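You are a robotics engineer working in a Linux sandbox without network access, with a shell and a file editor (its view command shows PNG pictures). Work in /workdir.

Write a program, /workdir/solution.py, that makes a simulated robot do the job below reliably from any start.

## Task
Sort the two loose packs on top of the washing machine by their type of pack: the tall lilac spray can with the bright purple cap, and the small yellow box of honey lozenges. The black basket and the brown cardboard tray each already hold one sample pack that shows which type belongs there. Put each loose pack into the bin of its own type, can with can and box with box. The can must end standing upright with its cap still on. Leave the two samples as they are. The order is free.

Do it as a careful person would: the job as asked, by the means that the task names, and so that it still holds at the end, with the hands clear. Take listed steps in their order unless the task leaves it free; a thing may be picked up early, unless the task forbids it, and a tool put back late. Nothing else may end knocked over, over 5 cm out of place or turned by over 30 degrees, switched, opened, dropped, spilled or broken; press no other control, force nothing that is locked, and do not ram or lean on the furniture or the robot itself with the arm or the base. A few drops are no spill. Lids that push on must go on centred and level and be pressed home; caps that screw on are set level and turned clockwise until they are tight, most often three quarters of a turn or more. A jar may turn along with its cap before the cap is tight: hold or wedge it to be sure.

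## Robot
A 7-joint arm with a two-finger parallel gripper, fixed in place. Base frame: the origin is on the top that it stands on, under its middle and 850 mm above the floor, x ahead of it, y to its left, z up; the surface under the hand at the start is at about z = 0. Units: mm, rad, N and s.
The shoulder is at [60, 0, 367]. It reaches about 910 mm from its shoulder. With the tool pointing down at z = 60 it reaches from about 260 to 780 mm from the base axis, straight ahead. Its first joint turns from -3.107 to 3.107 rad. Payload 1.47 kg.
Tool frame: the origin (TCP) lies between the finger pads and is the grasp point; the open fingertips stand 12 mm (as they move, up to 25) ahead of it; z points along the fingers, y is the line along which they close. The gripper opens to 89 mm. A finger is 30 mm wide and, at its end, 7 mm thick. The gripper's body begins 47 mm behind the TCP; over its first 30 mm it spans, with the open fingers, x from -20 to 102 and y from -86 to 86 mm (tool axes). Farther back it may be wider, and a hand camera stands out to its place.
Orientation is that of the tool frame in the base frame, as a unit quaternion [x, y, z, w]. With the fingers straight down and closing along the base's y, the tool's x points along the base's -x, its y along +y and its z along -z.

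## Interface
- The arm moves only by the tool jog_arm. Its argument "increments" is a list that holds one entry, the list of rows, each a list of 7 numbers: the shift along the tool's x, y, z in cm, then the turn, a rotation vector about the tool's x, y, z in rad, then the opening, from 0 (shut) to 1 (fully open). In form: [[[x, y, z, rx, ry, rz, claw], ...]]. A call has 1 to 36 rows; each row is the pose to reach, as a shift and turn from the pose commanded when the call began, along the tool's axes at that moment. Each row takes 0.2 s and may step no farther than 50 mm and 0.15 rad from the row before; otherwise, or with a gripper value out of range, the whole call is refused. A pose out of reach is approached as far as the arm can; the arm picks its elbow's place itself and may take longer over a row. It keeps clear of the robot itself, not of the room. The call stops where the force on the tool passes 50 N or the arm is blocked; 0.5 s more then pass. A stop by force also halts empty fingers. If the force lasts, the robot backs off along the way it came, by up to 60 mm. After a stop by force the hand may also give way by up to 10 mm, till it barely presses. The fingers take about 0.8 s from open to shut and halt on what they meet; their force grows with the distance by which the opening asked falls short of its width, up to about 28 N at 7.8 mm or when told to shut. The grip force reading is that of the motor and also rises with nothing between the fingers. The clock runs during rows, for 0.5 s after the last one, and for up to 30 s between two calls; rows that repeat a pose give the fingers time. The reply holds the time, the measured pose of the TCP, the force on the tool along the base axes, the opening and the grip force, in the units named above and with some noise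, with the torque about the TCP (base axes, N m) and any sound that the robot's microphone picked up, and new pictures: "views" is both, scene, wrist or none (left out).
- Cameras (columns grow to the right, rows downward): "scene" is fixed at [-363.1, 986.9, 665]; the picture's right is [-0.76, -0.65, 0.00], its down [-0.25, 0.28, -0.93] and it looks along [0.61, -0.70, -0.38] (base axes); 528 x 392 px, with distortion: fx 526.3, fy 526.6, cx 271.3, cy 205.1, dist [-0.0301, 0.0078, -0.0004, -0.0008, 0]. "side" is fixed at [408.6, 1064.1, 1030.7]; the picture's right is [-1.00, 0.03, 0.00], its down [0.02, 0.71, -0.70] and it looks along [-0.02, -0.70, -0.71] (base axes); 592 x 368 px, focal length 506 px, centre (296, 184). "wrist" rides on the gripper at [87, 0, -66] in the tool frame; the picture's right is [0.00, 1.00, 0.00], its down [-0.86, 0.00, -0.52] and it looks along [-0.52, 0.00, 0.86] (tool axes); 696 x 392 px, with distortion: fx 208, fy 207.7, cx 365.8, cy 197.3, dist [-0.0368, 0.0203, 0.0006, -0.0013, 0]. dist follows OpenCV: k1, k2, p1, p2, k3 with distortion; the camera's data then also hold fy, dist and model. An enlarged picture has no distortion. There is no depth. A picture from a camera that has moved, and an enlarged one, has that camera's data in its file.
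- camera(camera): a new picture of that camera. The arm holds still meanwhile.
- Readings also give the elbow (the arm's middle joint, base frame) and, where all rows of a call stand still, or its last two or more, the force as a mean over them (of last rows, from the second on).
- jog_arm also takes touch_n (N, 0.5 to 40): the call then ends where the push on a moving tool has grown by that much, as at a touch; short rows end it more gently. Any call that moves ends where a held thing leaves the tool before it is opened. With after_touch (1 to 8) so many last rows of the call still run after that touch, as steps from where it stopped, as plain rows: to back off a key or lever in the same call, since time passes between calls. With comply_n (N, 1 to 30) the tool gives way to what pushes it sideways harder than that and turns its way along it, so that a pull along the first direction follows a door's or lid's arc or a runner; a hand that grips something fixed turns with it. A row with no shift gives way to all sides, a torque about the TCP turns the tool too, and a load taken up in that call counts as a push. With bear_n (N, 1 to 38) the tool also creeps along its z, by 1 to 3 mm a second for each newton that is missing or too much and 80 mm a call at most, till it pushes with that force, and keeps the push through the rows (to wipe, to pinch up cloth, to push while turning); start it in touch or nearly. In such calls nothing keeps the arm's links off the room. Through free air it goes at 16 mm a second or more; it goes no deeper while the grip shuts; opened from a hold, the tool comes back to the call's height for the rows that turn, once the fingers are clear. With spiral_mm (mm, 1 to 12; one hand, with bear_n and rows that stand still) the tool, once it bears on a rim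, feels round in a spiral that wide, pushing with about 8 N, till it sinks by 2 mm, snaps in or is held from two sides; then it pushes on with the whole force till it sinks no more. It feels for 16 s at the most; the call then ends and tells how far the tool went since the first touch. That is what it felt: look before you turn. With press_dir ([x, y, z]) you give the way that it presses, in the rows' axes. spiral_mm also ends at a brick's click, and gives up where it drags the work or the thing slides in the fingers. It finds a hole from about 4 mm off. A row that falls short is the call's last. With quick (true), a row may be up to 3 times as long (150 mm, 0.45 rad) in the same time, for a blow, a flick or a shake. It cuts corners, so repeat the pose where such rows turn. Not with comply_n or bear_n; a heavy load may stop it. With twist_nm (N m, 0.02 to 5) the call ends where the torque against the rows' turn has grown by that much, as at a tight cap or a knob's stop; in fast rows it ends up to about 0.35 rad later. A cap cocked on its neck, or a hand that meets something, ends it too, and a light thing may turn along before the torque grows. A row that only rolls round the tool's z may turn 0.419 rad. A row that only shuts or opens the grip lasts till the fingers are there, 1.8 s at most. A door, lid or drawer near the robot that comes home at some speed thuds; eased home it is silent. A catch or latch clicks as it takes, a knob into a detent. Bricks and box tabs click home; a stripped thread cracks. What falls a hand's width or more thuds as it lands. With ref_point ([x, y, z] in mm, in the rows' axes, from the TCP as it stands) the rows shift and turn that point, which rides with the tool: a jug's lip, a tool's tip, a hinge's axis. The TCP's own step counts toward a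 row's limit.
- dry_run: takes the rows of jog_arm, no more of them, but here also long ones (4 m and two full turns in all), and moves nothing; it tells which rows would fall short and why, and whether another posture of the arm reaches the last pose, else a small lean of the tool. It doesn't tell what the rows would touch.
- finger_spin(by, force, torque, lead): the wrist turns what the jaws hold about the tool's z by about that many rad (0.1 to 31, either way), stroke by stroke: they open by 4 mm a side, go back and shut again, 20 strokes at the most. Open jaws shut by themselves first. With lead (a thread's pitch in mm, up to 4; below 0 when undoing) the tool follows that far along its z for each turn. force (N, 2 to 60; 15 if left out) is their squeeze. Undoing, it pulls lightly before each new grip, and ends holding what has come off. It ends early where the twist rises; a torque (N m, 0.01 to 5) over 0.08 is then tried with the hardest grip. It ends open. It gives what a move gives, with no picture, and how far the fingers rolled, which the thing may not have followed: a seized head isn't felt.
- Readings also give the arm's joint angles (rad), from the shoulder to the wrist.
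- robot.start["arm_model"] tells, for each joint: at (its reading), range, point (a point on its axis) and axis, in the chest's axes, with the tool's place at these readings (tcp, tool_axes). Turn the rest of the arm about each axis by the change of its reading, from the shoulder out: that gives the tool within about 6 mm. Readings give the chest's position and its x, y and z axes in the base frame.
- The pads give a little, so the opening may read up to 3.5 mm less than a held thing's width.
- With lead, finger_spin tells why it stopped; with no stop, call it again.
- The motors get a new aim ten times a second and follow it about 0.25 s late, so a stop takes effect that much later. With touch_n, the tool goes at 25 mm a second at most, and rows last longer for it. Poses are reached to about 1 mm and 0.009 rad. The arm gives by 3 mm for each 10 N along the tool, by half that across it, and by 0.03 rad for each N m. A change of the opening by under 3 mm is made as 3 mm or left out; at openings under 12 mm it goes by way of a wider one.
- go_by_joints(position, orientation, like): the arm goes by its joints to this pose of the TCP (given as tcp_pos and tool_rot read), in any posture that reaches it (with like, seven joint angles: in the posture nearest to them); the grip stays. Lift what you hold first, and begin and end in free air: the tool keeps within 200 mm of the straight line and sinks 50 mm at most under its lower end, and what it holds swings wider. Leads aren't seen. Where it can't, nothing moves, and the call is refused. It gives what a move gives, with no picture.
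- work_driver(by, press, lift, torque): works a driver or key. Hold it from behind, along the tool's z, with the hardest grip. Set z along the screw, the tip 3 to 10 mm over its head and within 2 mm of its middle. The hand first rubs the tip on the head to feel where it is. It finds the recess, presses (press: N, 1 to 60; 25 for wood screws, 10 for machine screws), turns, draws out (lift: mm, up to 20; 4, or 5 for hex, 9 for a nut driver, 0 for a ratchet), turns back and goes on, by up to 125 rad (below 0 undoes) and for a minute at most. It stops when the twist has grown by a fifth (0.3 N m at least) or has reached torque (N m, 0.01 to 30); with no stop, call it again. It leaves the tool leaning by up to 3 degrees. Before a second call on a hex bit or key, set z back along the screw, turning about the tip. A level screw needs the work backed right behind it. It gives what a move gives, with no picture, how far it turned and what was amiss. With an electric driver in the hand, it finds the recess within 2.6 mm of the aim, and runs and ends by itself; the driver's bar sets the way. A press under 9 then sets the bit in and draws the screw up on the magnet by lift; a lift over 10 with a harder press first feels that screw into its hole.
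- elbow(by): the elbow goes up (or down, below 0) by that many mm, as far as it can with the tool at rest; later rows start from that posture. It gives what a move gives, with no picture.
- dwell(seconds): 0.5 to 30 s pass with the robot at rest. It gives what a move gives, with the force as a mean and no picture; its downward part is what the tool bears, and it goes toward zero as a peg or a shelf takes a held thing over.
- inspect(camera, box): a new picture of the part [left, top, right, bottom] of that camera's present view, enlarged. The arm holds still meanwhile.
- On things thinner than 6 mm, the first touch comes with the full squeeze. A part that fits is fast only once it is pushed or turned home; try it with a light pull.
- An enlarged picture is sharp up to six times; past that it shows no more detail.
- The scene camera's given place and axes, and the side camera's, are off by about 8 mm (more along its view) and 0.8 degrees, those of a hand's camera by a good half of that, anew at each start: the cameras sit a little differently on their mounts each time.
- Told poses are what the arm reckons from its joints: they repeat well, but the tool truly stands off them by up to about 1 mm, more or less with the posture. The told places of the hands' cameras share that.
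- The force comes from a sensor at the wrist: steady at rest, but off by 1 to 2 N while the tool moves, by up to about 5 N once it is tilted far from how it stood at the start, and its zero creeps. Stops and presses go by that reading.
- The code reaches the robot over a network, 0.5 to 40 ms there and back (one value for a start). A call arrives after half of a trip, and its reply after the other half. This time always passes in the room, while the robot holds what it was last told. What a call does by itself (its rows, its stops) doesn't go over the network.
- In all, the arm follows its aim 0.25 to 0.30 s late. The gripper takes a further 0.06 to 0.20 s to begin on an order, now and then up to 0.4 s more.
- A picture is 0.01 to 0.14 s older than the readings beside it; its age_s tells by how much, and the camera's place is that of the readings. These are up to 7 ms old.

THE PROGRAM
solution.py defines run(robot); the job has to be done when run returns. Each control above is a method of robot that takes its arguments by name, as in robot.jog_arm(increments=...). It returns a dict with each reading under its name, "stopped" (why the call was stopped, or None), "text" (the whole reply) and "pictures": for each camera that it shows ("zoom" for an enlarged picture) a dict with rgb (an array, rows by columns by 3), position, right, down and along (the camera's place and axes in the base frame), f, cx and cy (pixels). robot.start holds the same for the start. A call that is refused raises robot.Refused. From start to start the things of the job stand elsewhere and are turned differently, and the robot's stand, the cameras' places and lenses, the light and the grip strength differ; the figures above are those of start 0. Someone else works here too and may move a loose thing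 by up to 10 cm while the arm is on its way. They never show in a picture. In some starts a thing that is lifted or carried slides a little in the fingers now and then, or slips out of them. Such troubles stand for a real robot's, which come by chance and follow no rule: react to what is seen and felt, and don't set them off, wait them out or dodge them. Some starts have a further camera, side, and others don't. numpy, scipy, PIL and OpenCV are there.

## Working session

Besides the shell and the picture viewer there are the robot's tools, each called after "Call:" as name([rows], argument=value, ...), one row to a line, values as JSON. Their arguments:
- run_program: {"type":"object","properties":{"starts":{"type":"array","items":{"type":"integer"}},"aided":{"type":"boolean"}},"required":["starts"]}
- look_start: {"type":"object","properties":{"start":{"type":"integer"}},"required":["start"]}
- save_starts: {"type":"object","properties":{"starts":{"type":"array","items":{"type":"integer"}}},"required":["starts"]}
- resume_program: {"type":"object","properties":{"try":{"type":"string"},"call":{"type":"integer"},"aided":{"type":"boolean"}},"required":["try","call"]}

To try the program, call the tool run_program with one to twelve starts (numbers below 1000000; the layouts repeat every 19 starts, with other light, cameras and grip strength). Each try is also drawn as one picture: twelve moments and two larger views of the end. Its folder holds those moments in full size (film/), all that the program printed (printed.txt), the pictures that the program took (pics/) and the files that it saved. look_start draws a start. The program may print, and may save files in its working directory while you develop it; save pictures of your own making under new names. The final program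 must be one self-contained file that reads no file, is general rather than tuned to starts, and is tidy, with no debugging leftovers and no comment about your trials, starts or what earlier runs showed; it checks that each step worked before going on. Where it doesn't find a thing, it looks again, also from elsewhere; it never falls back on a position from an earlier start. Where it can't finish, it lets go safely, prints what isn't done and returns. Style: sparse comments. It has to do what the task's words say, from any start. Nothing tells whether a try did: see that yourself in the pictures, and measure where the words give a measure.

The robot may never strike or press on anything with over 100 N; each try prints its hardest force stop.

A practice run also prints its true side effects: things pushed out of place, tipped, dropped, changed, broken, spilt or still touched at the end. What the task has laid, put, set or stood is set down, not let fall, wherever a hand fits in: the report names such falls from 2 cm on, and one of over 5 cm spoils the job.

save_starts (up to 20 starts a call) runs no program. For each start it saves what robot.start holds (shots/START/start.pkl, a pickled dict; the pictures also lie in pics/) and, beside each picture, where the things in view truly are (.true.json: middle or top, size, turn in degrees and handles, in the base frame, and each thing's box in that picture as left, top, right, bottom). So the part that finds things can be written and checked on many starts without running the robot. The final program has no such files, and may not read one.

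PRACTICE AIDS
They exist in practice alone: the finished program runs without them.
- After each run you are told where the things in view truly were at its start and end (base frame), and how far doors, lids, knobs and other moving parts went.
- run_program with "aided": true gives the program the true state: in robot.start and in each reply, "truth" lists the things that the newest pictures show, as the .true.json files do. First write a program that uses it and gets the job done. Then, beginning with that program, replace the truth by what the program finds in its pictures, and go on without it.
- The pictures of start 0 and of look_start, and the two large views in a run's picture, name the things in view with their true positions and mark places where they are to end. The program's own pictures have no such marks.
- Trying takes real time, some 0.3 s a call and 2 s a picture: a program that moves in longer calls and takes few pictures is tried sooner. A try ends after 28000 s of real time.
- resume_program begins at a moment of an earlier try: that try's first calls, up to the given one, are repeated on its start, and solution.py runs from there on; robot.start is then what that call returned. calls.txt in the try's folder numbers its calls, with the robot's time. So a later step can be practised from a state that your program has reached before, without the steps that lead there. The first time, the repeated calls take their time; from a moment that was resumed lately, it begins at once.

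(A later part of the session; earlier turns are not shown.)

```bash
cd /workdir && cat src/c_sight.py
```

```text
# ---------------------------------------------------------------- pictures

# Soft limits (none, full, full, none) of hue in degrees, of saturation and of brightness.
ANY = (-2, -1, 2, 3)
COLOURS = {"purple": ((252, 260, 284, 294), (0.45, 0.6, 2, 3), (0.08, 0.15, 2, 3)),
           "lilac": ((208, 216, 252, 260), (0.1, 0.17, 0.85, 0.95), (0.13, 0.22, 2, 3)),
           "yellow": ((35, 42, 62, 69), (0.2, 0.33, 2, 3), (0.2, 0.32, 2, 3)),
           "olive": ((33, 40, 62, 72), (0.45, 0.62, 2, 3), (0.03, 0.06, 2, 3)),
           "brown": ((-5, 5, 24, 30), (0.28, 0.42, 2, 3), (0.05, 0.1, 0.55, 0.7)),
           "plum": ((255, 264, 300, 318), (0.12, 0.2, 0.5, 0.62), (0.08, 0.15, 0.7, 0.85)),
           "cream": ((32, 40, 64, 74), (0.07, 0.12, 0.3, 0.42), (0.25, 0.4, 2, 3)),
           "green": ((66, 78, 125, 145), (0.05, 0.1, 2, 3), (0.12, 0.22, 2, 3)),
           "orange": ((10, 17, 34, 40), (0.33, 0.46, 2, 3), (0.06, 0.13, 2, 3)),
           "black": ((-200, -190, 190, 200), ANY, (-2, -1, 0.17, 0.32)),
           "red": ((-22, -12, 8, 14), (0.45, 0.65, 2, 3), (0.2, 0.33, 2, 3)),
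           "blue": ((208, 216, 234, 242), (0.45, 0.65, 2, 3), (0.2, 0.33, 2, 3))}
COARSE = 4


def colour_masks(rgb):
    smooth = cv2.blur(rgb, (5, 5))
    _, saturation, value = cv2.split(cv2.cvtColor(smooth, cv2.COLOR_RGB2HSV))
    grey = smooth[(saturation < 0.09) & (value > 0.5) & (value < 0.97)]
    if len(grey) > 2000:
        rgb = rgb / np.median(grey / grey.mean(1, keepdims=True), 0)
    hue, saturation, value = cv2.split(cv2.cvtColor(cv2.GaussianBlur(rgb, (0, 0), 0.7), cv2.COLOR_RGB2HSV))
    masks = {}
    for colour, limits in COLOURS.items():
        middle = np.mean(limits[0])
        channels = middle + wrap(hue - middle, 360), saturation, value
        masks[colour] = np.prod([np.interp(*pair, (0, 1, 1, 0)) for pair in zip(channels, limits)], 0, np.float32)
    masks["yellow"] = np.maximum(masks["yellow"], masks["olive"])
    masks["carton"] = cv2.morphologyEx(np.maximum(masks["yellow"], masks["brown"]), cv2.MORPH_CLOSE, np.ones((5, 5)))
    return masks


def camera_pose(picture):
    return np.array([picture[key] for key in ("right", "down", "along", "position")], float)


def sample(image, pixels):
    """Interpolated values at rows of pixel positions."""
    return cv2.remap(image, pixels.astype(np.float32), None, cv2.INTER_LINEAR, borderMode=cv2.BORDER_REPLICATE)


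class Part:
    """A convex piece of one colour, with points along its edges."""

    def __init__(self, vertices, colour, spacing, bare_axis=None, glossy=False):
        hull = ConvexHull(vertices)
        planes, face = np.unique(hull.equations.round(4) + 0.0, axis=0, return_inverse=True)
        self.colour, self.normals, self.offsets = colour, planes[:, :3], -planes[:, 3]
        self.painted = np.ones(len(planes), bool) if bare_axis is None else np.abs(planes[:, bare_axis]) < 0.5
        self.middle, self.size = vertices.mean(0), np.sort(np.ptp(vertices, axis=0))[1]
        face, marks = face.ravel(), []
        for a, corner in np.ndindex(len(face), 3):
            left, right = face[a], face[hull.neighbors[a, corner]]
            if left < right:
                start, end = vertices[np.delete(hull.simplices[a], corner)]
                count = int(np.linalg.norm(end - start) / spacing) + 1
                step = (end - start) / count
                sense = np.sign(step @ np.cross(planes[left, :3], planes[right, :3]))
                marks += [(start + (k + 0.5) * step, sense * step, left, right) for k in range(count)]
        self.points, self.steps, self.left, self.right = map(np.array, zip(*marks))
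        self.glossy_rim = glossy & ((self.normals[self.left] * self.normals[self.right]).sum(1) < 0.2)

    def outline(self, poses):
        """Where its colour ends, for poses in a camera's frame: pose index, points and steps along the edge."""
        eye = invert(poses)[:, 3]
        facing = (eye @ self.normals.T - self.offsets) / np.linalg.norm(eye - self.middle, axis=1, keepdims=True)
        lit = ((facing > 0) & self.painted).astype(np.int8)
        sense = lit[:, self.left] - lit[:, self.right]
        # A grazed glossy face mirrors the room, so its colour ends short of the rim.
        sense *= ~self.glossy_rim | (np.maximum(facing[:, self.left], facing[:, self.right]) > 0.5)
        which, mark = np.nonzero(sense)
        points = (self.points @ poses[:, :3])[which, mark] + poses[which, 3]
        return which, points, (self.steps @ poses[:, :3])[which, mark] * sense[which, mark, None]

    def depth(self, pose, rays, hollow=False):
        """How far ahead each of a camera's rays meets it."""
        room = self.offsets - self.normals @ invert(pose)[3]
        slope = rays @ (self.normals @ pose[:3]).T + 1e-9
        entries = np.where(slope < 0, room / slope, -np.inf)
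        near, far = entries.max(-1), np.where(slope > 0, room / slope, np.inf).min(-1)
        through_top = hollow & (entries[..., np.argmax(self.normals[:, 2])] == near)
        return np.where((near < far) & (near > 0), np.where(through_top, far, near), np.inf)


def lathe(*profile):
    return np.concatenate([ring(radius, z, 20) for radius, z in profile])


def bin_part(name, colour):
    b, angles = BINS[name], np.radians(np.add.outer([0, 90, 180, 270], [0, 30, 60, 90]))
    centres = np.array([(1, 1, 0), (-1, 1, 0), (-1, -1, 0), (1, -1, 0)]) * (np.append(b.half, 0) - b.corner)
    levels = [centres[:, None] + heading(angles) * (b.corner - b.taper * (b.height - z)) + z * UP
              for z in (0, b.height)]
    return Part(np.reshape(levels, (-1, 3)), colour, 24)


def knob_part(x, colour):
    oval = ring(1, 0, 12)[:, [0, 2, 1]] * (10.5, 0, 22) + (x, 0, TAP_HEIGHT)
    return Part(np.concatenate([oval + (0, y, 0) for y in (-3, 3)]), colour, 20)


def can_parts(height, cap_colour, colour, foot):
    top, neck = height / 2, height / 2 - CAP_HEIGHT - 2
    return [Part(lathe((26.7, neck), (26.4, top - 6), (23, top)), cap_colour, 12, glossy=True),
            Part(lathe((CAN_RADIUS, foot - top), (CAN_RADIUS, neck)), colour, 20, bare_axis=2)]


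SHAPES = {"basket": [bin_part("basket", "black")],
          "tray": [bin_part("tray", "orange")],
          "can": can_parts(CAN_HEIGHT, "purple", "lilac", 0),
          "box": [Part(CORNERS * BOX_HALF, "yellow", 8, bare_axis=0), Part(CORNERS * BOX_HALF, "carton", 12)],
          "sample can": can_parts(SAMPLE_CAN_HEIGHT, "plum", "cream", 38),
          "sample box": [Part(np.maximum(CORNERS * SAMPLE_BOX_HALF, (-99, -99, -33)), "green", 8)],
          "taps": [knob_part(-TAP_SPACING / 2, "red"), knob_part(TAP_SPACING / 2, "blue")]}
PLATE_PART = Part(CORNERS * (141, 170, 50) + (0, 32, 50), "black", 1000)
FIXED_BALLS = np.array(chain(36, (-105, 160, 100), (-105, 160, 1200), gap=30) + chain(56, (60, 0, 130), (60, 0, 340)))


@dataclass
class Outline:
    """Points on a part's edge as one camera sees them."""
    which: np.ndarray
    points: np.ndarray
    pixels: np.ndarray
    outward: np.ndarray
    share: np.ndarray
    visible: np.ndarray


class View:
    """One picture without distortion, with its colour masks."""

    def __init__(self, camera, picture):
        self.camera, self.f, self.centre = camera, picture["f"], np.array([picture["cx"], picture["cy"]])
        self.told = self.pose = camera_pose(picture)
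        rgb = np.asarray(picture["rgb"], np.float32) / 255
        self.size = np.array(rgb.shape[1::-1])
        lens, ideal = (np.array([[self.f, 0, self.centre[0]], [0, fy, self.centre[1]], [0, 0, 1]])
                       for fy in (picture.get("fy", self.f), self.f))
        source = cv2.initUndistortRectifyMap(lens, np.array(picture.get("dist", np.zeros(5)), float), None, ideal,
                                             rgb.shape[1::-1], cv2.CV_32FC2)[0]
        self.rgb = sample(rgb, source)
        self.masks = colour_masks(self.rgb)
        self.blank = ((source < 3) | (source > self.size - 4)).any(-1)[COARSE // 2::COARSE, COARSE // 2::COARSE]
        self.rays = self.ray((np.moveaxis(np.indices(self.blank.shape)[::-1], 0, -1) + 0.5) * COARSE)
        self.robot, self.things = None, {}

    def ray(self, pixels):
        return np.concatenate([(pixels - self.centre) / self.f, np.ones_like(pixels[..., :1], float)], -1)

    def seen_from(self, poses):
        return compose(poses, invert(self.pose))

    def add_robot(self, q, opening):
        links, balls = link_poses(q[None])[0], ARM_BALLS + [hand_balls(opening)]
        centres = np.concatenate([FIXED_BALLS[:, :3]] + [to_world(b[:, :3], link) for b, link in zip(balls, links)])
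        centres, radii = to_local(centres, self.pose), np.concatenate([FIXED_BALLS, *balls])[:, 3]
        rays, graze = unit(self.rays), (centres ** 2).sum(1) - radii ** 2
        along = rays @ centres[graze > 0].T
        depth = np.where(along > np.sqrt(graze[graze > 0]), along, np.inf).min(-1) * rays[..., 2]
        self.robot = np.where(self.blank, 0, np.minimum(depth, PLATE_PART.depth(self.seen_from(NO_GRIP), self.rays)))

    def add_thing(self, name, pose):
        depths = [part.depth(self.seen_from(pose), self.rays, name in BINS) for part in SHAPES[name]]
        self.things[name] = np.min(depths, 0)

    def cover(self, name):
        """Depth of whatever may hide the named thing; the robot's black parts hide the basket at any depth."""
        robot = np.where(np.isfinite(self.robot), 0, np.inf) if name == "basket" else self.robot
        depth = np.min([robot] + [depth for other, depth in self.things.items() if other != name], 0)
        return cv2.erode(np.minimum(depth, 1e5).astype(np.float32), np.ones((2, 2)))

    def outline(self, part, poses, cover):
        which, points, steps = part.outline(self.seen_from(poses))
        z = np.maximum(points[:, 2:], 1)
        pixels = self.centre + self.f * points[:, :2] / z
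        plane = np.cross(unit(points), steps)
        length = np.linalg.norm(plane, axis=1)
        cell = np.clip(pixels // COARSE, 0, np.array(cover.shape[::-1]) - 1).astype(int)
        visible = (z[:, 0] > 20) & (z[:, 0] < cover[cell[:, 1], cell[:, 0]] + 6)
        visible &= ((pixels > 3) & (pixels < self.size - 4)).all(1)
        share = length / np.bincount(which, length + 1e-9)[which]
        return Outline(which, points, pixels, unit(plane[:, :2]), share, visible)

    def agreement(self, name, poses, cover, tolerance):
        """For each pose, the share of the thing's outline that the colours bear out, and the share in view."""
        borne, shown = np.zeros((2, len(poses)))
        for part in SHAPES[name]:
            edge = self.outline(part, poses, cover)
            i = np.flatnonzero(edge.visible)
            reach = np.clip(tolerance * part.size * self.f / edge.points[i, 2], 2, 60)
            offsets = np.maximum(reach[:, None] * (0.3, 1), 1.2)[..., None] * edge.outward[i, None]
            spots = np.rint(edge.pixels[i, None] + [-offsets, offsets]).astype(int).clip(0, self.size - 1)
            inside, outside = self.masks[part.colour][spots[..., 1], spots[..., 0]]
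            fit = (inside * (1 - 0.8 * outside)).mean(1)
            borne += np.bincount(edge.which[i], edge.share[i] * fit, len(poses))
            shown += np.bincount(edge.which[i], edge.share[i], len(poses))
        return np.array([borne, shown]) / len(SHAPES[name])

    def edges(self, part, pose, cover, reach):
        """Edges found near a part's outline: its points, their pixels' gradients, and the edges' offsets."""
        edge = self.outline(part, pose[None], cover)
        points, pixels, outward = (x[edge.visible] for x in (edge.points, edge.pixels, edge.outward))
        if not len(points):
            return points, points, np.zeros(0)
        scale = self.f / points[:, 2:]
        reach = reach * (1 + 0.7 * scale)
        stride, steps = np.maximum(reach / 12, 0.7), np.arange(-20, 21)
        lines = pixels[:, None] + (stride * steps)[..., None] * outward[:, None]
        colour, rgb = np.cumsum(sample(self.masks[part.colour], lines), 1), sample(self.rgb, lines)
        contrast = (colour[:, 6:-7] - colour[:, 1:-12] - colour[:, 13:] + colour[:, 8:-5]) / 5
        change = np.linalg.norm(rgb[:, 2:] - rgb[:, :-2], axis=-1)
        nearness = np.exp(-(stride * steps[7:-6] / reach) ** 2)
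        rows, best = np.arange(len(points)), np.argmax(contrast * np.sqrt(change[:, 6:-5]) * nearness, 1)
        around = best[:, None] + np.arange(5, 10)
        weight = np.take_along_axis(change, around - 1, 1) ** 3 + 1e-9
        offset = (weight * steps[around]).sum(1) / weight.sum(1) * stride[:, 0]
        found = (contrast[rows, best] > 0.35) & (np.abs(offset) < 1.5 * reach[:, 0])
        gradient = scale * np.column_stack([outward, -(outward * points[:, :2]).sum(1) / points[:, 2]])
        return points[found], gradient[found], offset[found]


# ---------------------------------------------------------------- where the things are

# Standard deviations of shifts and turns along x, y and z.
CAMERA_DOUBT = {"wrist": (3.5, 3.5, 6, 0.007, 0.007, 0.005),
                "scene": (7, 7, 12, 0.012, 0.012, 0.01),
                "side": (7, 7, 12, 0.012, 0.012, 0.01)}
ARM_DOUBT = (1.3, 1.3, 1.1, 0.002, 0.002, 0.002)
TAPS_DOUBT = (50, 50, 2, 0.004, 0.004, 0.025)
RESTING_DOUBT = (25, 25, 1, 0.004, 0.004, 0.25)
RELEASED_DOUBT = (6, 6, 3, 0.08, 0.08, 0.1)
GRIP_DOUBT = (3, 0.7, 3, 0.015, 0.04, 0.015)
SLIDING_DOUBT = (2, 0.3, 2, 0.003, 0.012, 0.003)
SINKING_DOUBT = 12.0
DRIFT = (0.5, 0.5, 0.1, 0.0005, 0.0005, 0.005)
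SLOT = {name: slice(6 * k, 6 * k + 6) for k, name in enumerate([*CAMERA_DOUBT, "arm", *SHAPES])}
STRAIGHT_AHEAD = level_pose(450, 0, np.pi / 2)
# Rounds of the search: poses kept, tolerance of the outline as a share of the thing's size, jitter.
SEARCH_ROUNDS = [(100, 0.3, 1.0), (50, 0.3, 0.8), (50, 0.25, 0.5), (25, 0.2, 0.3), (10, 0.15, 0.2), (5, 0.15, 0.1),
                 (1, 0.15, 0.0)]


def inside(name, pose, points, margin=0.0):
    """Whether points lie over a bin."""
    return (np.abs(to_local(points, pose)[..., :2]) < np.subtract(BINS[name].half, margin)).all(-1)


def leverage(points, slope, camera, pose):
    """How far edges in a picture move as a pose shifts and turns in the frame that the camera is given in."""
    push = slope @ camera[:3]
    return np.hstack([push, np.cross(to_world(points, camera) - pose[3], push)])


class Scene:
    """Estimates of the things' poses and of the cameras' mounting errors, filtered over all looks.

    A held pack's pose is kept in the tool's frame. Things are sighted once the wrist camera has
    borne them out, and missed when the pictures should show them but don't.
    """

    def __init__(self, picture, rng):
        self.rng, self.held, self.told_tool = rng, None, NO_GRIP
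        self.onlooker = np.array(picture["position"], float)
        self.poses, self.covariance = {}, np.eye(6 * len(SLOT))
        self.trust, self.sighted, self.missed = dict.fromkeys(SHAPES, 0.0), set(), set()
        for camera, doubt in CAMERA_DOUBT.items():
            self.assume(camera, NO_GRIP, doubt)

    def assume(self, name, pose, doubt):
        self.poses[name] = pose
        self.covariance[SLOT[name]] = self.covariance[:, SLOT[name]] = 0
        self.loosen(name, doubt)

    def loosen(self, name, doubt):
        self.covariance[SLOT[name], SLOT[name]] += np.diag(np.square(doubt))

    def settle(self, name, pose):
        self.assume(name, pose, TAPS_DOUBT if name == "taps" else RESTING_DOUBT)
        self.trust[name] = 0.0
        self.sighted.discard(name)

    def take(self, pack, grip):
        self.held = pack
        self.assume(pack, grip, GRIP_DOUBT)

    def put(self, tool):
        self.assume(self.held, compose(self.poses[self.held], tool), RELEASED_DOUBT)
        self.sighted.discard(self.held)
        self.trust[self.held], self.held = 0.0, None

    def forget(self, name):
        del self.poses[name]
        self.sighted.discard(name)
        self.missed.discard(name)
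        if name == self.held:
            self.held = None

    def parent(self, name):
        return self.poses["arm"] if name == self.held else NO_GRIP

    @property
    def world(self):
        return {name: compose(self.poses[name], self.parent(name)) for name in SHAPES if name in self.poses}

    def wall_side(self):
        """The basket's frame with y towards the wall, which is away from the robot, the camera and the packs."""
        world = self.world
        pose = world.get("basket", world.get("tray", STRAIGHT_AHEAD))
        in_front = np.array([0 * UP, self.onlooker] + [world[pack][3] for pack in ("box", "can") if pack in world])
        return moved(pose, 0, np.pi * UP) if to_local(in_front, pose)[:, 1].clip(-200, 200).sum() > 0 else pose

    def update(self, pictures, q, opening):
        views = [View(*item) for item in pictures.items() if item[0] in CAMERA_DOUBT]
        self.told_tool = tool_pose(q)
        self.assume("arm", self.told_tool, ARM_DOUBT)
        self.aim(views)
        for view in views:
            view.add_robot(q, opening)
            for name, pose in self.world.items():
                view.add_thing(name, pose)
        for name in SHAPES:
            self.loosen(name, SLIDING_DOUBT if name == self.held else DRIFT)
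            self.search(name, views)
        if self.held:
            sinking = np.append(SINKING_DOUBT * self.told_tool[:3, 2] * (1, 0, 1), np.zeros(3))
            self.covariance[SLOT[self.held], SLOT[self.held]] += np.outer(sinking, sinking)
        self.refine(views)
        for name, pose in self.world.items():
            borne, shown = np.array([v.agreement(name, pose[None], v.cover(name), 0.15)[:, 0] for v in views]).T
            confirmed = {v.camera for v, ok in zip(views, borne > np.maximum(0.4 * shown, 0.15)) if ok}
            self.trust[name] = max(self.trust[name], (borne - 0.35 * shown).sum())
            if "wrist" in confirmed:
                self.sighted.add(name)
            if confirmed:
                self.missed.discard(name)
            elif shown.sum() > 0.5 and borne.sum() < 0.25 * shown.sum():
                self.missed.add(name)
        return views

    def aim(self, views):
        for view in views:
            view.pose = compose(self.poses[view.camera], view.told)
            if view.camera == "wrist":
                view.pose = compose(compose(view.pose, invert(self.told_tool)), self.poses["arm"])

    def plausible(self, name, places):
        usable = np.hypot(places[:, 0], places[:, 1]) < 1100
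        if name.startswith("sample"):
            usable &= np.any([inside(b, self.poses[b], places, -120) for b in BINS if b in self.poses], 0)
        if name == "taps":
            usable &= (np.abs(to_local(places, self.wall_side())[:, :2] - (-160, 250)) < (180, 210)).all(1)
        return usable

    def seeds(self, name, views):
        """Spots (x, y, yaw) and ways to rest that put a part of the thing behind a pixel of its colour."""
        ways = np.array(stances(name) if name in HALF_SIZES else [NO_GRIP])
        spots, kinds, count = [np.zeros((0, 3))], [np.zeros(0, int)], 1500 // len(SHAPES[name])
        for view, part in itertools.product(views, SHAPES[name]):
            blobs = cv2.connectedComponents((view.masks[part.colour] > 0.6).astype(np.uint8))[1]
            rows, columns = np.nonzero(blobs)
            if len(rows) < 8:
                continue
            weight = np.bincount(blobs[rows, columns])[blobs[rows, columns]] ** -0.4
            drawn = self.rng.choice(len(rows), count, p=weight / weight.sum())
            rays = view.ray(np.column_stack([columns[drawn], rows[drawn]])) @ view.pose[:3]
            kind, yaw = self.rng.integers(-1, len(ways), size=count).clip(0), self.rng.uniform(-np.pi, np.pi, count)
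            if name == "taps":
                yaw[:] = yaw_of(self.wall_side())
            marks = part.points[self.rng.integers(len(part.points), size=count)]
            marks = part.middle + (marks - part.middle) * self.rng.uniform(0, 1, (count, 1))
            marks = to_world(marks[:, None], compose(ways[kind], level_pose(0, 0, yaw)))[:, 0]
            distance = (marks[:, 2] - view.pose[3, 2]) / np.minimum(rays[:, 2], -1e-3)
            places = view.pose[3] + distance[:, None] * rays - marks
            usable = (distance > 0) & self.plausible(name, places)
            spots.append(np.column_stack([places[:, :2], yaw])[usable])
            kinds.append(kind[usable])
        return np.concatenate(spots), ways[np.concatenate(kinds)]

    def placed(self, name, spots, ways):
        """Poses for spots on the table or, for the held pack, in the plane between the pads."""
        if name == self.held:
            plane = make_pose(UP, np.array([0.0, 1.0, 0.0]), self.poses[name][3])
            return compose(compose(ways, invert(plane)), compose(level_pose(*spots.T), plane))
        floor = np.zeros(len(spots))
        for b in set(BINS) & set(self.poses):
            floor[inside(b, self.poses[b], spots * (1, 1, 0))] = BIN_FLOOR * (name in HALF_SIZES)
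        return compose(ways, level_pose(*spots.T, floor))

    def oddness(self, name, poses):
        """What speaks against poses: the things stand upright and together, each bin by itself with a sample."""
        if name == self.held:
            return 0.6 * np.linalg.norm(turn_between(self.poses[name], poses), axis=1)
        odd = 0.08 * (np.abs(poses[:, 2, 2]) < 0.5)
        others = {other: self.poses[other] for other in self.sighted - {name, self.held}}
        if len(others) > 1:
            odd += np.linalg.norm(poses[:, 3] - np.median([pose[3] for pose in others.values()], 0), axis=1) > 750
        if name in BINS:
            rim = to_world(ring(1, 0, 12) * (*BINS[name].half, 0), poses)
            for other in set(BINS) & set(others):
                odd += 0.25 * (self.trust[other] > self.trust[name]) * inside(other, others[other], rim, 8).any(1)
            samples = np.array([pose[3] for other, pose in others.items() if other.startswith("sample")])
            if len(samples) == len(BINS):
                odd += 0.25 * ~inside(name, poses, samples).any(1)
        return odd

    def search(self, name, views):
        """Look for a pose that explains the pictures clearly better than the present estimate."""
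        covers, known, held = [view.cover(name) for view in views], self.poses.get(name), name == self.held

        def score(poses, tolerance=0.15):
            placed = compose(poses, self.parent(name))
            borne, shown = sum(v.agreement(name, placed, cover, tolerance) for v, cover in zip(views, covers))
            return borne - 0.35 * shown - self.oddness(name, poses)

        if held:
            stride = np.array([5, 5, 0.08])
            spots, ways = 1.6 * stride * self.rng.normal(size=(1200, 3)), np.array([known] * 1200)
            sunk = self.rng.uniform(-0.25, 1, (700, 1)) * HALF_SIZES[name].max()
            spots[:700, :2] -= sunk * self.told_tool[[2, 0], 2]
        else:
            stride = np.array((24, 24, 0.1) if name in BINS else (12, 12, 0.25 * (name != "taps")))
            spots, ways = self.seeds(name, views)
        if not len(spots):
            return
        for keep, tolerance, jitter in SEARCH_ROUNDS:
            best = np.argsort(-score(self.placed(name, spots, ways), tolerance))[:keep].repeat(500 // keep)
            spots, ways = spots[best] + jitter * stride * self.rng.normal(size=(len(best), 3)), ways[best]
        found, needed = self.placed(name, spots[:1], ways[:1]), 0.1
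        if known is not None:
            nudges = self.rng.normal(size=(80, 3)) * ((1.5, 0.5, 1.5) if held else (3, 3, 1))
            old = score(shifted(np.array([known] * 80), nudges)).max()
            far = np.linalg.norm(found[0, 3] - known[3]) > 130 and old > -0.08 and name not in self.missed
            needed = max(needed, old + (0.1 if held or name in BINS else 0.2), far * self.trust[name])
        if score(found)[0] > needed:
            if held:
                self.take(name, found[0])
            else:
                self.settle(name, found[0])
            for view in views:
                view.add_thing(name, self.world[name])

    def refine(self, views):
        """An iterated Kalman update from the edges in the pictures."""
        prior, information = dict(self.poses), np.linalg.inv(self.covariance)
        covers = {(view, name): view.cover(name) for view in views for name in self.world}
        change = np.zeros(len(information))
        for reach in (10, 8, 6, 4, 3, 2.5, 2, 2):
            hessian, gradient, world = information.copy(), information @ change, self.world
            for (view, name), cover in covers.items():
                found = [view.edges(part, world[name], cover, reach) for part in SHAPES[name]]
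                points, slope, offset = (np.concatenate(x) for x in zip(*found))
                if len(offset) < 5:
                    continue
                rows = np.zeros((len(offset), len(change)))
                to_parent = compose(view.pose, invert(self.parent(name)))
                riding = (name == self.held) - (view.camera == "wrist")
                rows[:, SLOT[name]] = leverage(points, slope, to_parent, self.poses[name])
                rows[:, SLOT[view.camera]] = -leverage(points, slope, NO_GRIP, NO_GRIP)
                rows[:, SLOT["arm"]] = riding * leverage(points, slope, view.pose, self.poses["arm"])
                noise = np.hypot(0.6, 0.5 * view.f / points[:, 2]) * max(reach / 3, 1)
                weight = min(1, 15 / len(offset)) / noise ** 2 / (1 + (offset / (1.5 * noise)) ** 2)
                hessian += rows.T @ (weight[:, None] * rows)
                gradient -= rows.T @ (weight * offset)
            change -= np.linalg.solve(hessian, gradient)
            self.poses = {name: moved(pose, *change[SLOT[name]].reshape(2, 3)) for name, pose in prior.items()}
            self.aim(views)
        self.covariance = np.linalg.inv(hessian)
```

```bash
cd /workdir && cat src/d_motion.py
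```

```text
# ---------------------------------------------------------------- moving the robot


class Interrupted(Exception):
    """A step did not end as planned, so the job has to be looked at anew."""


class Arm:
    def __init__(self, robot):
        self.robot, self.reading = robot, robot.start
        self.opening = FULL_OPENING

    @property
    def q(self):
        return np.array(self.reading["joint angles"], float)

    @property
    def tool(self):
        return tool_pose(self.q)

    @property
    def width(self):
        return self.reading["grip_width"]

    def jog(self, poses, **options):
        """Run rows through these tool poses; returns why the call was stopped, if it was."""
        here, claw = self.tool, float(np.clip(self.opening / FULL_OPENING, 0, 1))
        shifts = (poses[:, 3] - here[3]) @ here[:3].T / 10
        turns = turn_between(here, poses) @ here[:3].T
        rows = [[*map(float, shift), *map(float, turn), claw] for shift, turn in zip(shifts, turns)]
        self.reading = self.robot.jog_arm(increments=[rows], views="none", **options)
        return self.reading["stopped"]

    def set_opening(self, opening):
        self.opening = opening
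        self.jog(np.array([self.tool] * 2))

    def wait(self, seconds):
        self.reading = self.robot.dwell(seconds=seconds)

    def move(self, target, stride=20.0, **options):
        """Go straight to a tool pose; returns why it stopped short, if it did."""
        while True:
            here = self.tool
            length = max(np.linalg.norm(target[3] - here[3]), 250 * np.linalg.norm(turn_between(here, target)))
            poses = straight_poses(here, target, int(length / stride) + 1)
            stopped = self.jog(poses[:36], **options)
            if stopped or len(poses) <= 36:
                return stopped

    def go(self, target, stride=20.0, **options):
        stopped = self.move(target, stride, **options)
        if stopped or np.linalg.norm(self.tool[3] - target[3]) > 6:
            raise Interrupted(stopped or "the arm fell short")

    def swivel(self, posture, space, grip):
        """Bring the elbow round to the given posture, as far as there is room, with the tool at rest."""
        needed = np.minimum(space.gaps(np.array([self.q, posture]), grip).min(0) - 3, 8)
        for _ in range(4):
            q = self.q
            direction = swivel_direction(q[None])[0]
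            amount = (posture - q) @ direction
            if abs(amount) < 0.1:
                return
            guesses = q + np.outer((0.5, 1), np.clip(amount, -0.3, 0.3) * direction)
            way = track(guesses, np.array([[self.tool]] * 2))[0][:, -1]
            if (space.gaps(way, grip) < needed)[:, :-1].any():
                return
            try:
                self.reading = self.robot.go_by_joints(position=self.reading["tcp_pos"],
                                                       orientation=self.reading["tool_rot"], like=way[-1].tolist())
            except self.robot.Refused:
                return
            if self.reading["stopped"]:
                raise Interrupted(self.reading["stopped"])
            if np.abs(self.q - q).max() < 0.02:
                return

    def follow(self, path, space, grip=NO_GRIP, **options):
        """Follow a joint path by rows, setting the elbow right wherever the rows would stray from it."""
        path = pace(path, 26.0 if space.load is None else 18.0)
        poses, planned = tool_pose(path), space.gaps(path, grip)
        floor = np.minimum(np.maximum(np.minimum(planned, COMFORT) - 9, 0), planned - 3)

        def clear_rows(first):
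            rows = slice(first + 1, first + 15)
            ahead, sound = (x[0, 1:] for x in track(self.q[None], poses[None, rows]))
            good = sound & (space.gaps(ahead, grip) > floor[rows]).all(1)
            good[3:] &= np.abs(ahead - path[rows]).max(1)[3:] < 0.35
            return len(good) if good.all() else np.argmin(good)

        done = 0
        while done < len(path) - 1:
            if clear_rows(done) < min(8, len(path) - 1 - done):
                self.swivel(path[done], space, grip)
            count = max(clear_rows(done), int(np.abs(self.q - path[done]).max() < 0.12))
            if not count:
                raise Interrupted("the elbow is off its path")
            stopped = self.jog(poses[done + 1:done + 1 + count], **options)
            done += count
            if stopped or np.linalg.norm(self.tool[3] - poses[done, 3]) > 10:
                raise Interrupted(stopped or "the arm fell short")
        self.swivel(path[-1], space, grip)
        if np.abs(self.q - path[-1]).max() > 0.35:
            raise Interrupted("the elbow is off its path")


def pace(path, stride):
    """Postures along a path, one for each row."""
    poses = tool_pose(path)
    steps = np.max([np.linalg.norm(np.diff(poses[:, 3], axis=0), axis=1),
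                    260 * np.linalg.norm(turn_between(poses[:-1], poses[1:]), axis=1),
                    200 * np.abs(np.diff(path, axis=0)).max(1)], 0)
    along = np.concatenate([[0], np.cumsum(steps + 1e-6)])
    marks = np.linspace(0, along[-1], int(along[-1] / stride) + 2)
    return np.column_stack([np.interp(marks, along, joint) for joint in path.T])
```

```bash
cd /workdir && cat src/e_job.py
```

```text
# ---------------------------------------------------------------- the job

PACKS = ("box", "can")
SQUEEZE = {"box": 3.5, "can": 9.0}
HOVER = 22.0
HARMLESS_FALL = 35.0
MOST_STEPS = 45
MOST_SETBACKS = 8
MOST_SEARCHES = 4


def differs(a, b, shift, turn):
    return np.linalg.norm(a[3] - b[3]) > shift or np.linalg.norm(turn_between(a, b)) > turn


def lowest_point(pack, pose):
    if pack == "can":
        return pose[3, 2] - CAN_HEIGHT / 2 * abs(pose[2, 2]) - CAN_RADIUS * np.hypot(*pose[2, :2])
    return pose[3, 2] - np.abs(pose[:3, 2]) @ BOX_HALF


def is_grounded(pack, pose):
    return lowest_point(pack, pose) < BIN_FLOOR + 4 and (pack == "box" or pose[2, 2] > 0.992)


def is_poorly_held(pack, grip, width):
    """Whether the pads are on the can's cap, or only just on the box."""
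    if pack == "can":
        return invert(grip)[3, 2] > CAN_HEIGHT / 2 - CAP_HEIGHT
    return (BOX_HALF - np.abs(to_local(finger_reach(width) * UP, grip)))[0, np.abs(grip[:3, 1]) < 0.7].min() < 11


class Job:
    def __init__(self, robot):
        self.robot, self.arm, self.rng = robot, Arm(robot), np.random.default_rng(0)
        pictures = robot.start["pictures"]
        self.cameras = [camera for camera in ("scene", "side", "wrist") if camera in pictures]
        self.scene = Scene(pictures["scene"], self.rng)
        self.mount = compose(camera_pose(pictures["wrist"]), invert(self.arm.tool))
        self.viewpoints, self.checked = [], False
        self.held_width, self.setbacks, self.fallen = None, 0, dict.fromkeys(PACKS, False)
        self.scene.update(pictures, self.arm.q, self.arm.width)

    # -------- knowing where things are

    def look(self):
        pictures = {camera: self.robot.camera(camera=camera)["pictures"][camera] for camera in self.cameras}
        self.scene.update(pictures, self.arm.q, self.arm.width)

    @property
    def world(self):
        """What has been seen; unseen taps are taken to be right behind the bins."""
        return {"taps": compose(level_pose(-160, 75, 0), self.scene.wall_side())} | self.scene.world

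    def known(self, name):
        return name in self.scene.poses and name not in self.scene.missed

    def bin_for(self, pack):
        world = self.world
        for other, name in itertools.product(sorted(PACKS, key=lambda p: p != pack), BINS):
            sample_name = "sample " + other
            if sample_name in world and name in world and inside(name, world[name], world[sample_name][3:])[0]:
                return name if other == pack else next(b for b in BINS if b != name)
        return None

    def is_sorted(self, pack):
        name, world = self.bin_for(pack), self.world
        if pack == self.scene.held or not self.known(pack) or name not in world:
            return False
        pose = world[pack]
        return inside(name, world[name], pose[3:], 15)[0] and (pack == "box" or pose[2, 2] > 0.99)

    def survey(self, wanted):
        """Look down on the washer from a new place, most of all at the wanted things."""
        self.get_clear()
        world, points, worth = self.world, [], []
        for name in SHAPES:
            if self.known(name):
                marks = np.concatenate([part.points for part in SHAPES[name]])
                marks = to_world(marks[self.rng.integers(len(marks), size=8)], world[name])
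            elif name == "taps":
                marks = to_world(self.rng.uniform((-70, 0, 170), (70, 220, 170), (8, 3)), world["taps"])
            else:
                marks = to_world(self.rng.uniform((-280, -560, 30), (280, -40, 90), (8, 3)), world["taps"])
            points += list(marks)
            worth += [250.0 if name in wanted else 80.0] * 8
        solids = obstacles(world, 15 if self.viewpoints else 30, hollow=False)
        if not all(self.known(name) for name in ("can", "basket")) or "sample can" not in world:
            solids.append(solid(compose(level_pose(0, -300, 0), world["taps"]), (330, 330), (0, CAN_HEIGHT)))
        path, space = way_to_view(solids, self.arm.q, self.arm.width, self.mount, np.array(points), np.array(worth),
                                  self.viewpoints, self.rng)
        self.arm.follow(path, space)
        self.viewpoints.append(compose(self.mount, self.arm.tool)[3])
        self.look()

    def find(self, names):
        """Look from further places until the wrist camera has borne out the named things."""
        for _ in range(MOST_SEARCHES):
            wanted = [name for name in names if name not in self.scene.sighted or not self.known(name)]
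            if not wanted:
                return
            self.survey(wanted)

    def check_unchanged(self, plan):
        world, planned = self.world, plan.handling.world
        if self.scene.held:
            self.check_grip()
            if differs(self.scene.poses[self.scene.held], plan.grip, 12, 0.15):
                raise Interrupted("the pack has slid in the fingers")
        elif not self.known(plan.handling.pack):
            raise Interrupted("the pack is not where it was")
        for name in set(world) - {self.scene.held}:
            if name not in planned or differs(world[name], planned[name], 14, 0.2):
                raise Interrupted(f"the {name} is not where it was")

    def is_gripping(self):
        return self.arm.width > max(self.held_width - 5, self.arm.opening + 1.2)

    def check_grip(self):
        if not self.is_gripping():
            raise Interrupted("the pack has left the fingers")

    # -------- planning

    def best_plan(self, pack, site, world, q, tries=3):
        if pack == self.scene.held:
            grips, costs, width = self.scene.poses[pack][None], None, self.held_width
        else:
            grips, costs, width = grip_options(pack, world[pack])
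        handling, plans = Handling(world, pack, site, width, self.rng), []
        for attempt in range(3 * tries):
            if len(plans) >= tries and min(plan.cost for plan in plans) < 2500 * attempt:
                break
            with suppress(NoWay):
                plans.append(handling.plan(q, grips, costs, 1.5 ** (attempt + 1)))
        return min(plans, key=lambda plan: plan.cost, default=None)

    def choose(self, packs):
        """The next transfer: the box first unless the can is in its way, by way of the washer's top if need be."""
        world, q = self.world, self.arm.q
        first = self.best_plan(packs[0], self.bin_for(packs[0]), world, q)
        if len(packs) > 1 and (first is None or first.cost > 7000):
            other = self.best_plan(packs[1], self.bin_for(packs[1]), world, q)
            if other:
                later = world | {packs[1]: compose(other.grip, tool_pose(other.place.at))}
                second = self.best_plan(packs[0], self.bin_for(packs[0]), later, other.place.after)
                if first is None or (second and second.cost < 0.7 * first.cost):
                    return other
        held = self.scene.held
        regrip = held and is_poorly_held(held, self.scene.poses[held], self.held_width)
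        if first is None or first.cost > 25000 or regrip:
            detour = self.best_plan(packs[0], "washer", world, q)
            if detour and (first is None or detour.cost < (1 if regrip else 0.3) * first.cost):
                return detour
        return first

    # -------- acting

    def get_clear(self):
        for _ in range(2):
            target = way_out(self.world, self.scene.held, self.arm.q, self.arm.width, self.rng)
            if target is None:
                return
            self.arm.go(target, 12)

    def travel(self, plan, path, space):
        """Follow a planned path, with looks on the way in case something has moved or slid."""
        steps = np.linalg.norm(np.diff(tool_pose(path)[:, 3], axis=0), axis=1)
        left = np.append(np.cumsum(steps[::-1])[::-1], 0)
        stops = [np.argmax(left < length) for length in (750, 400, 130) if left[0] > length + 100]
        # The can is heavy enough for the wrist to feel it slip or touch something.
        guard = {"touch_n": 2.5} if self.scene.held == "can" else {}
        for first, last in itertools.pairwise([0, *stops, len(path) - 1]):
            self.arm.follow(path[first:last + 1], space, plan.grip, **guard)
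            self.look()
            self.check_unchanged(plan)

    def pick(self, plan):
        arm, handling, pack = self.arm, plan.handling, plan.handling.pack
        arm.set_opening(handling.travel.opening)
        self.travel(plan, plan.travel, handling.travel)
        relative = compose(tool_pose(plan.pick.at), invert(handling.world[pack]))
        for back in (45, 0):
            target = compose(relative, self.world[pack])
            arm.go(shifted(target, -back * target[2]), 8, touch_n=8)
            self.look()
            self.check_unchanged(plan)
        target = compose(relative, self.world[pack])
        if differs(target, arm.tool, 1.5, 0.03):
            arm.go(target, 5)
        arm.set_opening(handling.width - SQUEEZE[pack])
        self.held_width, self.setbacks = handling.width, 0
        if not self.is_gripping() or arm.width > handling.width + 5:
            arm.set_opening(handling.travel.opening)
            self.scene.settle(pack, self.world[pack])
            raise Interrupted("the pads did not close on the pack")
        self.scene.take(pack, plan.grip)
        arm.go(shifted(arm.tool, tool_pose(plan.pick.after)[3] - tool_pose(plan.pick.at)[3]), 12)
        self.look()
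        self.check_unchanged(plan)

    def place(self, plan):
        arm, pack = self.arm, plan.handling.pack
        self.travel(plan, plan.carry, plan.handling.carry)
        over, rest = (compose(plan.grip, tool_pose(q)) for q in (plan.place.before, plan.place.at))
        withdrawal = tool_pose(plan.place.after)[3] - tool_pose(plan.place.at)[3]
        way = [over, shifted(rest, HOVER * UP), rest]
        for stage in range(2):
            handling = Handling(self.world, pack, plan.handling.site, self.held_width, self.rng)
            grip = self.scene.poses[pack]
            way = handling.descent(arm.q, grip, way, withdrawal)
            for pose in way[:-1]:
                arm.go(compose(invert(grip), pose), 6, touch_n=5)
            way = way[-2:]
            if not stage:
                self.look()
                self.check_grip()
        self.touch_down(compose(invert(grip), way[-1]), handling.floor[3, 2])
        self.release()
        self.fallen[pack] = False
        arm.go(shifted(arm.tool, withdrawal), 10)
        self.look()

    def touch_down(self, rest, floor):
        """Lower the pack until the floor bears it, and see that it stands as it should."""
        pack = self.scene.held
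        for push, tolerance in ((3, 5), (4, 12)):
            touched = self.arm.move(shifted(rest, -2.5 * tolerance * UP), 1.5, touch_n=push)
            self.check_grip()
            self.look()
            pose = self.world[pack]
            if pack == "can" and 0.5 < pose[2, 2] < 0.996:
                raise Interrupted("the can leans in the fingers")
            if touched and lowest_point(pack, pose) < floor + tolerance:
                return
        raise Interrupted("the pack has not reached the floor")

    def release(self):
        pack, tool = self.scene.held, self.arm.tool
        if pack == "can":
            # Its rim can rest on the pads' edges, so they are eased and lowered before they part.
            self.arm.set_opening(self.held_width + 3)
            self.arm.move(shifted(tool, -5 * UP), 2)
        self.arm.set_opening(min(self.held_width + RELEASE_PLAY[pack], FULL_OPENING))
        self.scene.put(tool)

    def set_down_here(self):
        self.arm.move(shifted(self.arm.tool, -400 * UP), 2, touch_n=3)
        self.release()
        self.look()

    def drag(self, pack):
        """Draw a pack that the fingers can't get round into the open, with their tips on its top."""
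        arm, pose = self.arm, self.world[pack]
        path, space, shift = way_to_drag(self.world, pack, arm.q, self.rng)
        arm.set_opening(0)
        arm.follow(path, space)
        self.look()
        if differs(self.world[pack], pose, 14, 0.3):
            raise Interrupted("the pack is not where it was")
        if arm.move(shifted(arm.tool, -(DRAG_HOVER + 10) * UP), 2, touch_n=3):
            arm.move(shifted(arm.tool, shift), 4, bear_n=4, press_dir=(-arm.tool[:3, 2]).tolist())
        self.scene.settle(pack, shifted(pose, shift))
        arm.go(shifted(arm.tool, DRAG_HOVER * UP), 10)
        self.look()

    def recover(self):
        """After a step went wrong, see what is still in the hand and where everything is now."""
        pack = self.scene.held
        if pack:
            self.setbacks += 1
            self.fallen[pack] = lowest_point(pack, compose(self.scene.poses[pack], self.arm.tool)) > HARMLESS_FALL
            if not self.is_gripping():
                self.scene.forget(pack)
                self.arm.wait(2.0)
        self.look()
        if self.scene.held and (is_grounded(pack, self.world[pack]) or self.setbacks > MOST_SETBACKS):
            self.set_down_here()

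    def pending(self):
        """The packs still to be handled; one that fell into its bin is taken up and set down again."""
        if self.scene.held:
            return [self.scene.held]
        if not self.viewpoints:
            self.survey(SHAPES)
            self.find(SHAPES)
        self.find([*PACKS, *BINS])
        return [pack for pack in PACKS if self.known(pack) and self.bin_for(pack) in self.world
                and (self.fallen[pack] or not self.is_sorted(pack))]

    def step(self):
        """Do the next transfer; returns False once a last look shows nothing more to be done."""
        packs = self.pending()
        if not packs:
            if self.checked:
                return False
            self.checked = True
            self.survey(PACKS)
            return True
        self.checked = False
        self.get_clear()
        plan = self.choose(packs)
        if plan:
            if not self.scene.held:
                self.pick(plan)
            self.place(plan)
        elif self.scene.held:
            raise NoWay
        elif self.is_sorted(packs[0]):
            self.fallen[packs[0]] = False
        elif packs[0] == "can" and is_upright(self.world["can"]):
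            self.survey(packs)
        else:
            self.drag(packs[0])
        return True

    def finish(self):
        """Set down whatever is still held and take the hand away."""
        if self.scene.held:
            self.set_down_here()
        self.get_clear()


def run(robot):
    job, troubles = Job(robot), (Interrupted, NoWay, robot.Refused)
    for _ in range(MOST_STEPS):
        try:
            if not job.step():
                break
        except troubles as trouble:
            print("Looking again:", trouble)
            with suppress(*troubles):
                job.recover()
    with suppress(*troubles):
        job.finish()
    for pack in PACKS:
        print(f"The {pack} is in its bin." if job.is_sorted(pack) else f"Not done: the {pack} is not seen in its bin.")
```

```bash
cd /workdir && sed -n 360,383p src/a_arm.py; sed -n 1,135p src/b_world.py
```

```text
        step /= np.maximum(np.abs(step).max(1, keepdims=True) / limit, 1)
        paths[:, 1:-1] -= step.reshape(n, knots, 7)

    paths = divide(paths, 5)
    level = np.linalg.norm(lean(tool_pose(paths)), axis=-1).max(1) < 0.4
    return paths, np.where(level, space.rate(paths, grips, leaving=True), np.inf)


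def divide(paths, parts):
    share = np.arange(parts)[:, None] / parts
    fine = paths[:, :-1, None] + share * np.diff(paths, axis=1)[:, :, None]
    return np.concatenate([fine.reshape(len(paths), -1, 7), paths[:, -1:]], 1)


def shortlist(cost, postures, count, repeat_cost=250):
    """The cheapest entries, passing over those whose postures are much like an earlier one's."""
    cost, chosen = cost.copy(), []
    while len(chosen) < count and np.isfinite(cost).any():
        chosen.append(np.argmin(cost))
        cost += repeat_cost * (np.abs(postures - postures[chosen[-1]]).max(1) < 0.7)
        cost[chosen[-1]] = np.inf
    if not chosen:
        raise NoWay
    return np.array(chosen)


# ---------------------------------------------------------------- the things and the room

CAN_RADIUS, CAN_HEIGHT, CAP_HEIGHT, SAMPLE_CAN_HEIGHT = 27.0, 245.0, 50.0, 201.0
BOX_HALF = np.array([42.5, 12.0, 35.0])
SAMPLE_BOX_HALF = np.array([50.0, 15.0, 45.0])
BIN_FLOOR = 4.0
TAP_SPACING, TAP_HEIGHT = 140.0, 170.0
WASHER_HALF = (260.0, 210.0)


@dataclass
class Bin:
    half: tuple
    height: float
    corner: float
    taper: float
    wall: float


BINS = {"tray": Bin((150.0, 80.0), 35.0, 11.0, 0.02, 4.0),
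        "basket": Bin((125.0, 74.5), 118.0, 33.0, 0.145, 6.0)}
HALF_SIZES = {"can": np.array([CAN_RADIUS, CAN_RADIUS, CAN_HEIGHT / 2]),
              "sample can": np.array([CAN_RADIUS, CAN_RADIUS, SAMPLE_CAN_HEIGHT / 2]),
              "box": BOX_HALF, "sample box": SAMPLE_BOX_HALF}
CORNERS = np.array(list(itertools.product((-1.0, 1.0), repeat=3)))


def ring(radius, z, count=24):
    return heading(np.arange(count) * 2 * np.pi / count) * radius + z * UP


def load_balls(pack):
    if pack == "can":
        z = CAN_HEIGHT / 2
        rim = [(*p, 5) for p in ring(CAN_RADIUS - 3, 4 - z, 8)]
        return np.array(chain(CAN_RADIUS + 1, (0, 0, 27 - z), (0, 0, z - 20)) + rim)
    core = [(x, 0, z, 13) for x in (-30, -10, 10, 30) for z in (-23, 0, 23)]
    return np.array(core + [(*p, 5) for p in CORNERS * (BOX_HALF - 3)])


def stances(name):
    """The ways in which a pack can rest, as poses of its middle over the origin; upright first."""
    x, y, z = np.eye(3)
    axes = [(x, z), (-z, x)] if name.endswith("can") else [(x, z), (x, y), (-z, x)]
    poses = [make_pose(a, b, np.zeros(3)) for a, b in axes]
    return [shifted(pose, UP * (np.abs(pose[:3, 2]) @ HALF_SIZES[name])) for pose in poses]


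def is_upright(pose):
    return pose[2, 2] > 0.97


def thing_solid(name, pose, margin, hollow=True):
    if name in BINS:
        b = BINS[name]
        if hollow:
            return solid(pose, b.half, (0, b.height), b.corner, b.taper, b.wall, margin)
        return solid(pose, b.half, (0, b.height), b.corner, b.taper, margin=margin)
    half = HALF_SIZES[name]
    if name.endswith("can") and is_upright(pose):
        return solid(pose, half, (0, pose[3, 2] + half[2]), CAN_RADIUS, margin=margin)
    along = pose[np.argmax(np.hypot(pose[:3, 0], pose[:3, 1]) * half)]
    frame = level_pose(*pose[3, :2], np.arctan2(along[1], along[0]))
    extent = np.abs(to_local(to_world(CORNERS * half, pose), frame)).max(0)
    return solid(frame, extent, (0, extent[2]), margin=margin)


def room_solids(taps, margin):
    """Furniture about the taps' frame: x runs along the wall towards the dryer, y into the wall."""
    blocks = [((-2000, 2000), (55, 900), (0, 2000)),        # wall
              ((-90, 90), (-12, 60), (0, 195)),             # taps and hoses
              ((-135, 135), (40, 60), (0, 262)),            # panel behind the taps
              ((-2000, 2000), (-170, 900), (508, 2000)),    # shelf and what stands on it
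              ((-2000, -270), (-110, 60), (0, 2000)),       # shelf bracket and sink tap
              ((-2000, -315), (-620, 60), (0, 70)),         # sink
              ((410, 2000), (-620, 60), (0, 70))]           # things on the dryer
    solids = []
    for x, y, z in blocks:
        middle = compose(level_pose(np.mean(x), np.mean(y), 0), taps)
        solids.append(solid(middle, (np.ptp(x) / 2 + margin, np.ptp(y) / 2 + margin), z))
    return solids


def washer_top(world):
    return compose(level_pose(0, -330, 0), world["taps"])


def obstacles(world, margin, skip=(), hollow=True):
    things = [thing_solid(name, pose, margin, hollow) for name, pose in world.items()
              if name != "taps" and name not in skip]
    return things + room_solids(world["taps"], max(margin, 10))


# ---------------------------------------------------------------- grasps and placements

STANDOFFS = (95.0, 95.0, 95.0, 140.0)
LIFTS = (45.0, 60.0, 100.0, 140.0)
APPROACH_PLAY = {"can": 35.0, "box": 26.0}
RELEASE_PLAY = {"can": 28.0, "box": 11.0}
WITHDRAWAL = 92.0
OVER_RIM = 24.0
DRAG_HOVER = 50.0
ROOMINESS = {("box", "basket"): 1, ("can", "tray"): 2}
# Degrees that the fingers point down, and mm over the can's middle; the further ones suit a lying can.
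CAN_GRIPS = [(2, 25), (2, 40), (10, 30), (19, 42), (27, 44)]
LYING_CAN_GRIPS = [(2, 5), (12, 10), (2, -20), (2, -50), (-20, 0), (-20, -40)]


def grip_options(pack, pose):
    """Poses of the pack in the tool's frame, the cost of each, and the width between the pads."""
    x, y, z = np.eye(3)
    tools, costs = [], []
    if pack == "can":
        choices = CAN_GRIPS if is_upright(pose) else CAN_GRIPS + LYING_CAN_GRIPS
        for (degrees, height), camera in itertools.product(choices, (1, -1)):
            pitch = np.radians(degrees)
            along = np.cos(pitch) * x - np.sin(pitch) * z
            tools.append(make_pose(camera * np.cross(along, y), along, height * z - 5 * along))
            costs.append(900 * abs(pitch - 0.15) + 1200 * (camera < 0) + 30 * max(25 - height, 0))
        return invert(np.array(tools)), np.array(costs), 2 * CAN_RADIUS
    tall = np.argmax(np.abs(pose[:3, 2]))
    across, lengthwise = sorted({0, 1, 2} - {tall}, key=lambda axis: BOX_HALF[axis])
    width = 2 * BOX_HALF[across]
    up, ahead = np.eye(3)[tall] * np.sign(pose[tall, 2]), np.eye(3)[lengthwise]
    tilts = (-24, -12, 0, 8, 16, 24) if across == 1 else range(-60, 61, 12)
    for tilt, depth in itertools.product(np.radians(tilts), (35, 29, 23)):
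        along = np.sin(tilt) * ahead - np.cos(tilt) * up
        sunk = min(depth, 2 * BOX_HALF[tall] - 5 - 15 * abs(np.sin(tilt)))
        tips = (BOX_HALF[tall] - sunk) * up + 12 * np.sin(tilt) * ahead
        tools.append(make_pose(np.cos(tilt) * ahead + np.sin(tilt) * up, along, tips - finger_reach(width) * along))
        costs.append(300 * abs(tilt) + 7 * (35 - depth) ** 2)
    return invert(np.array(tools)), np.array(costs), width
```

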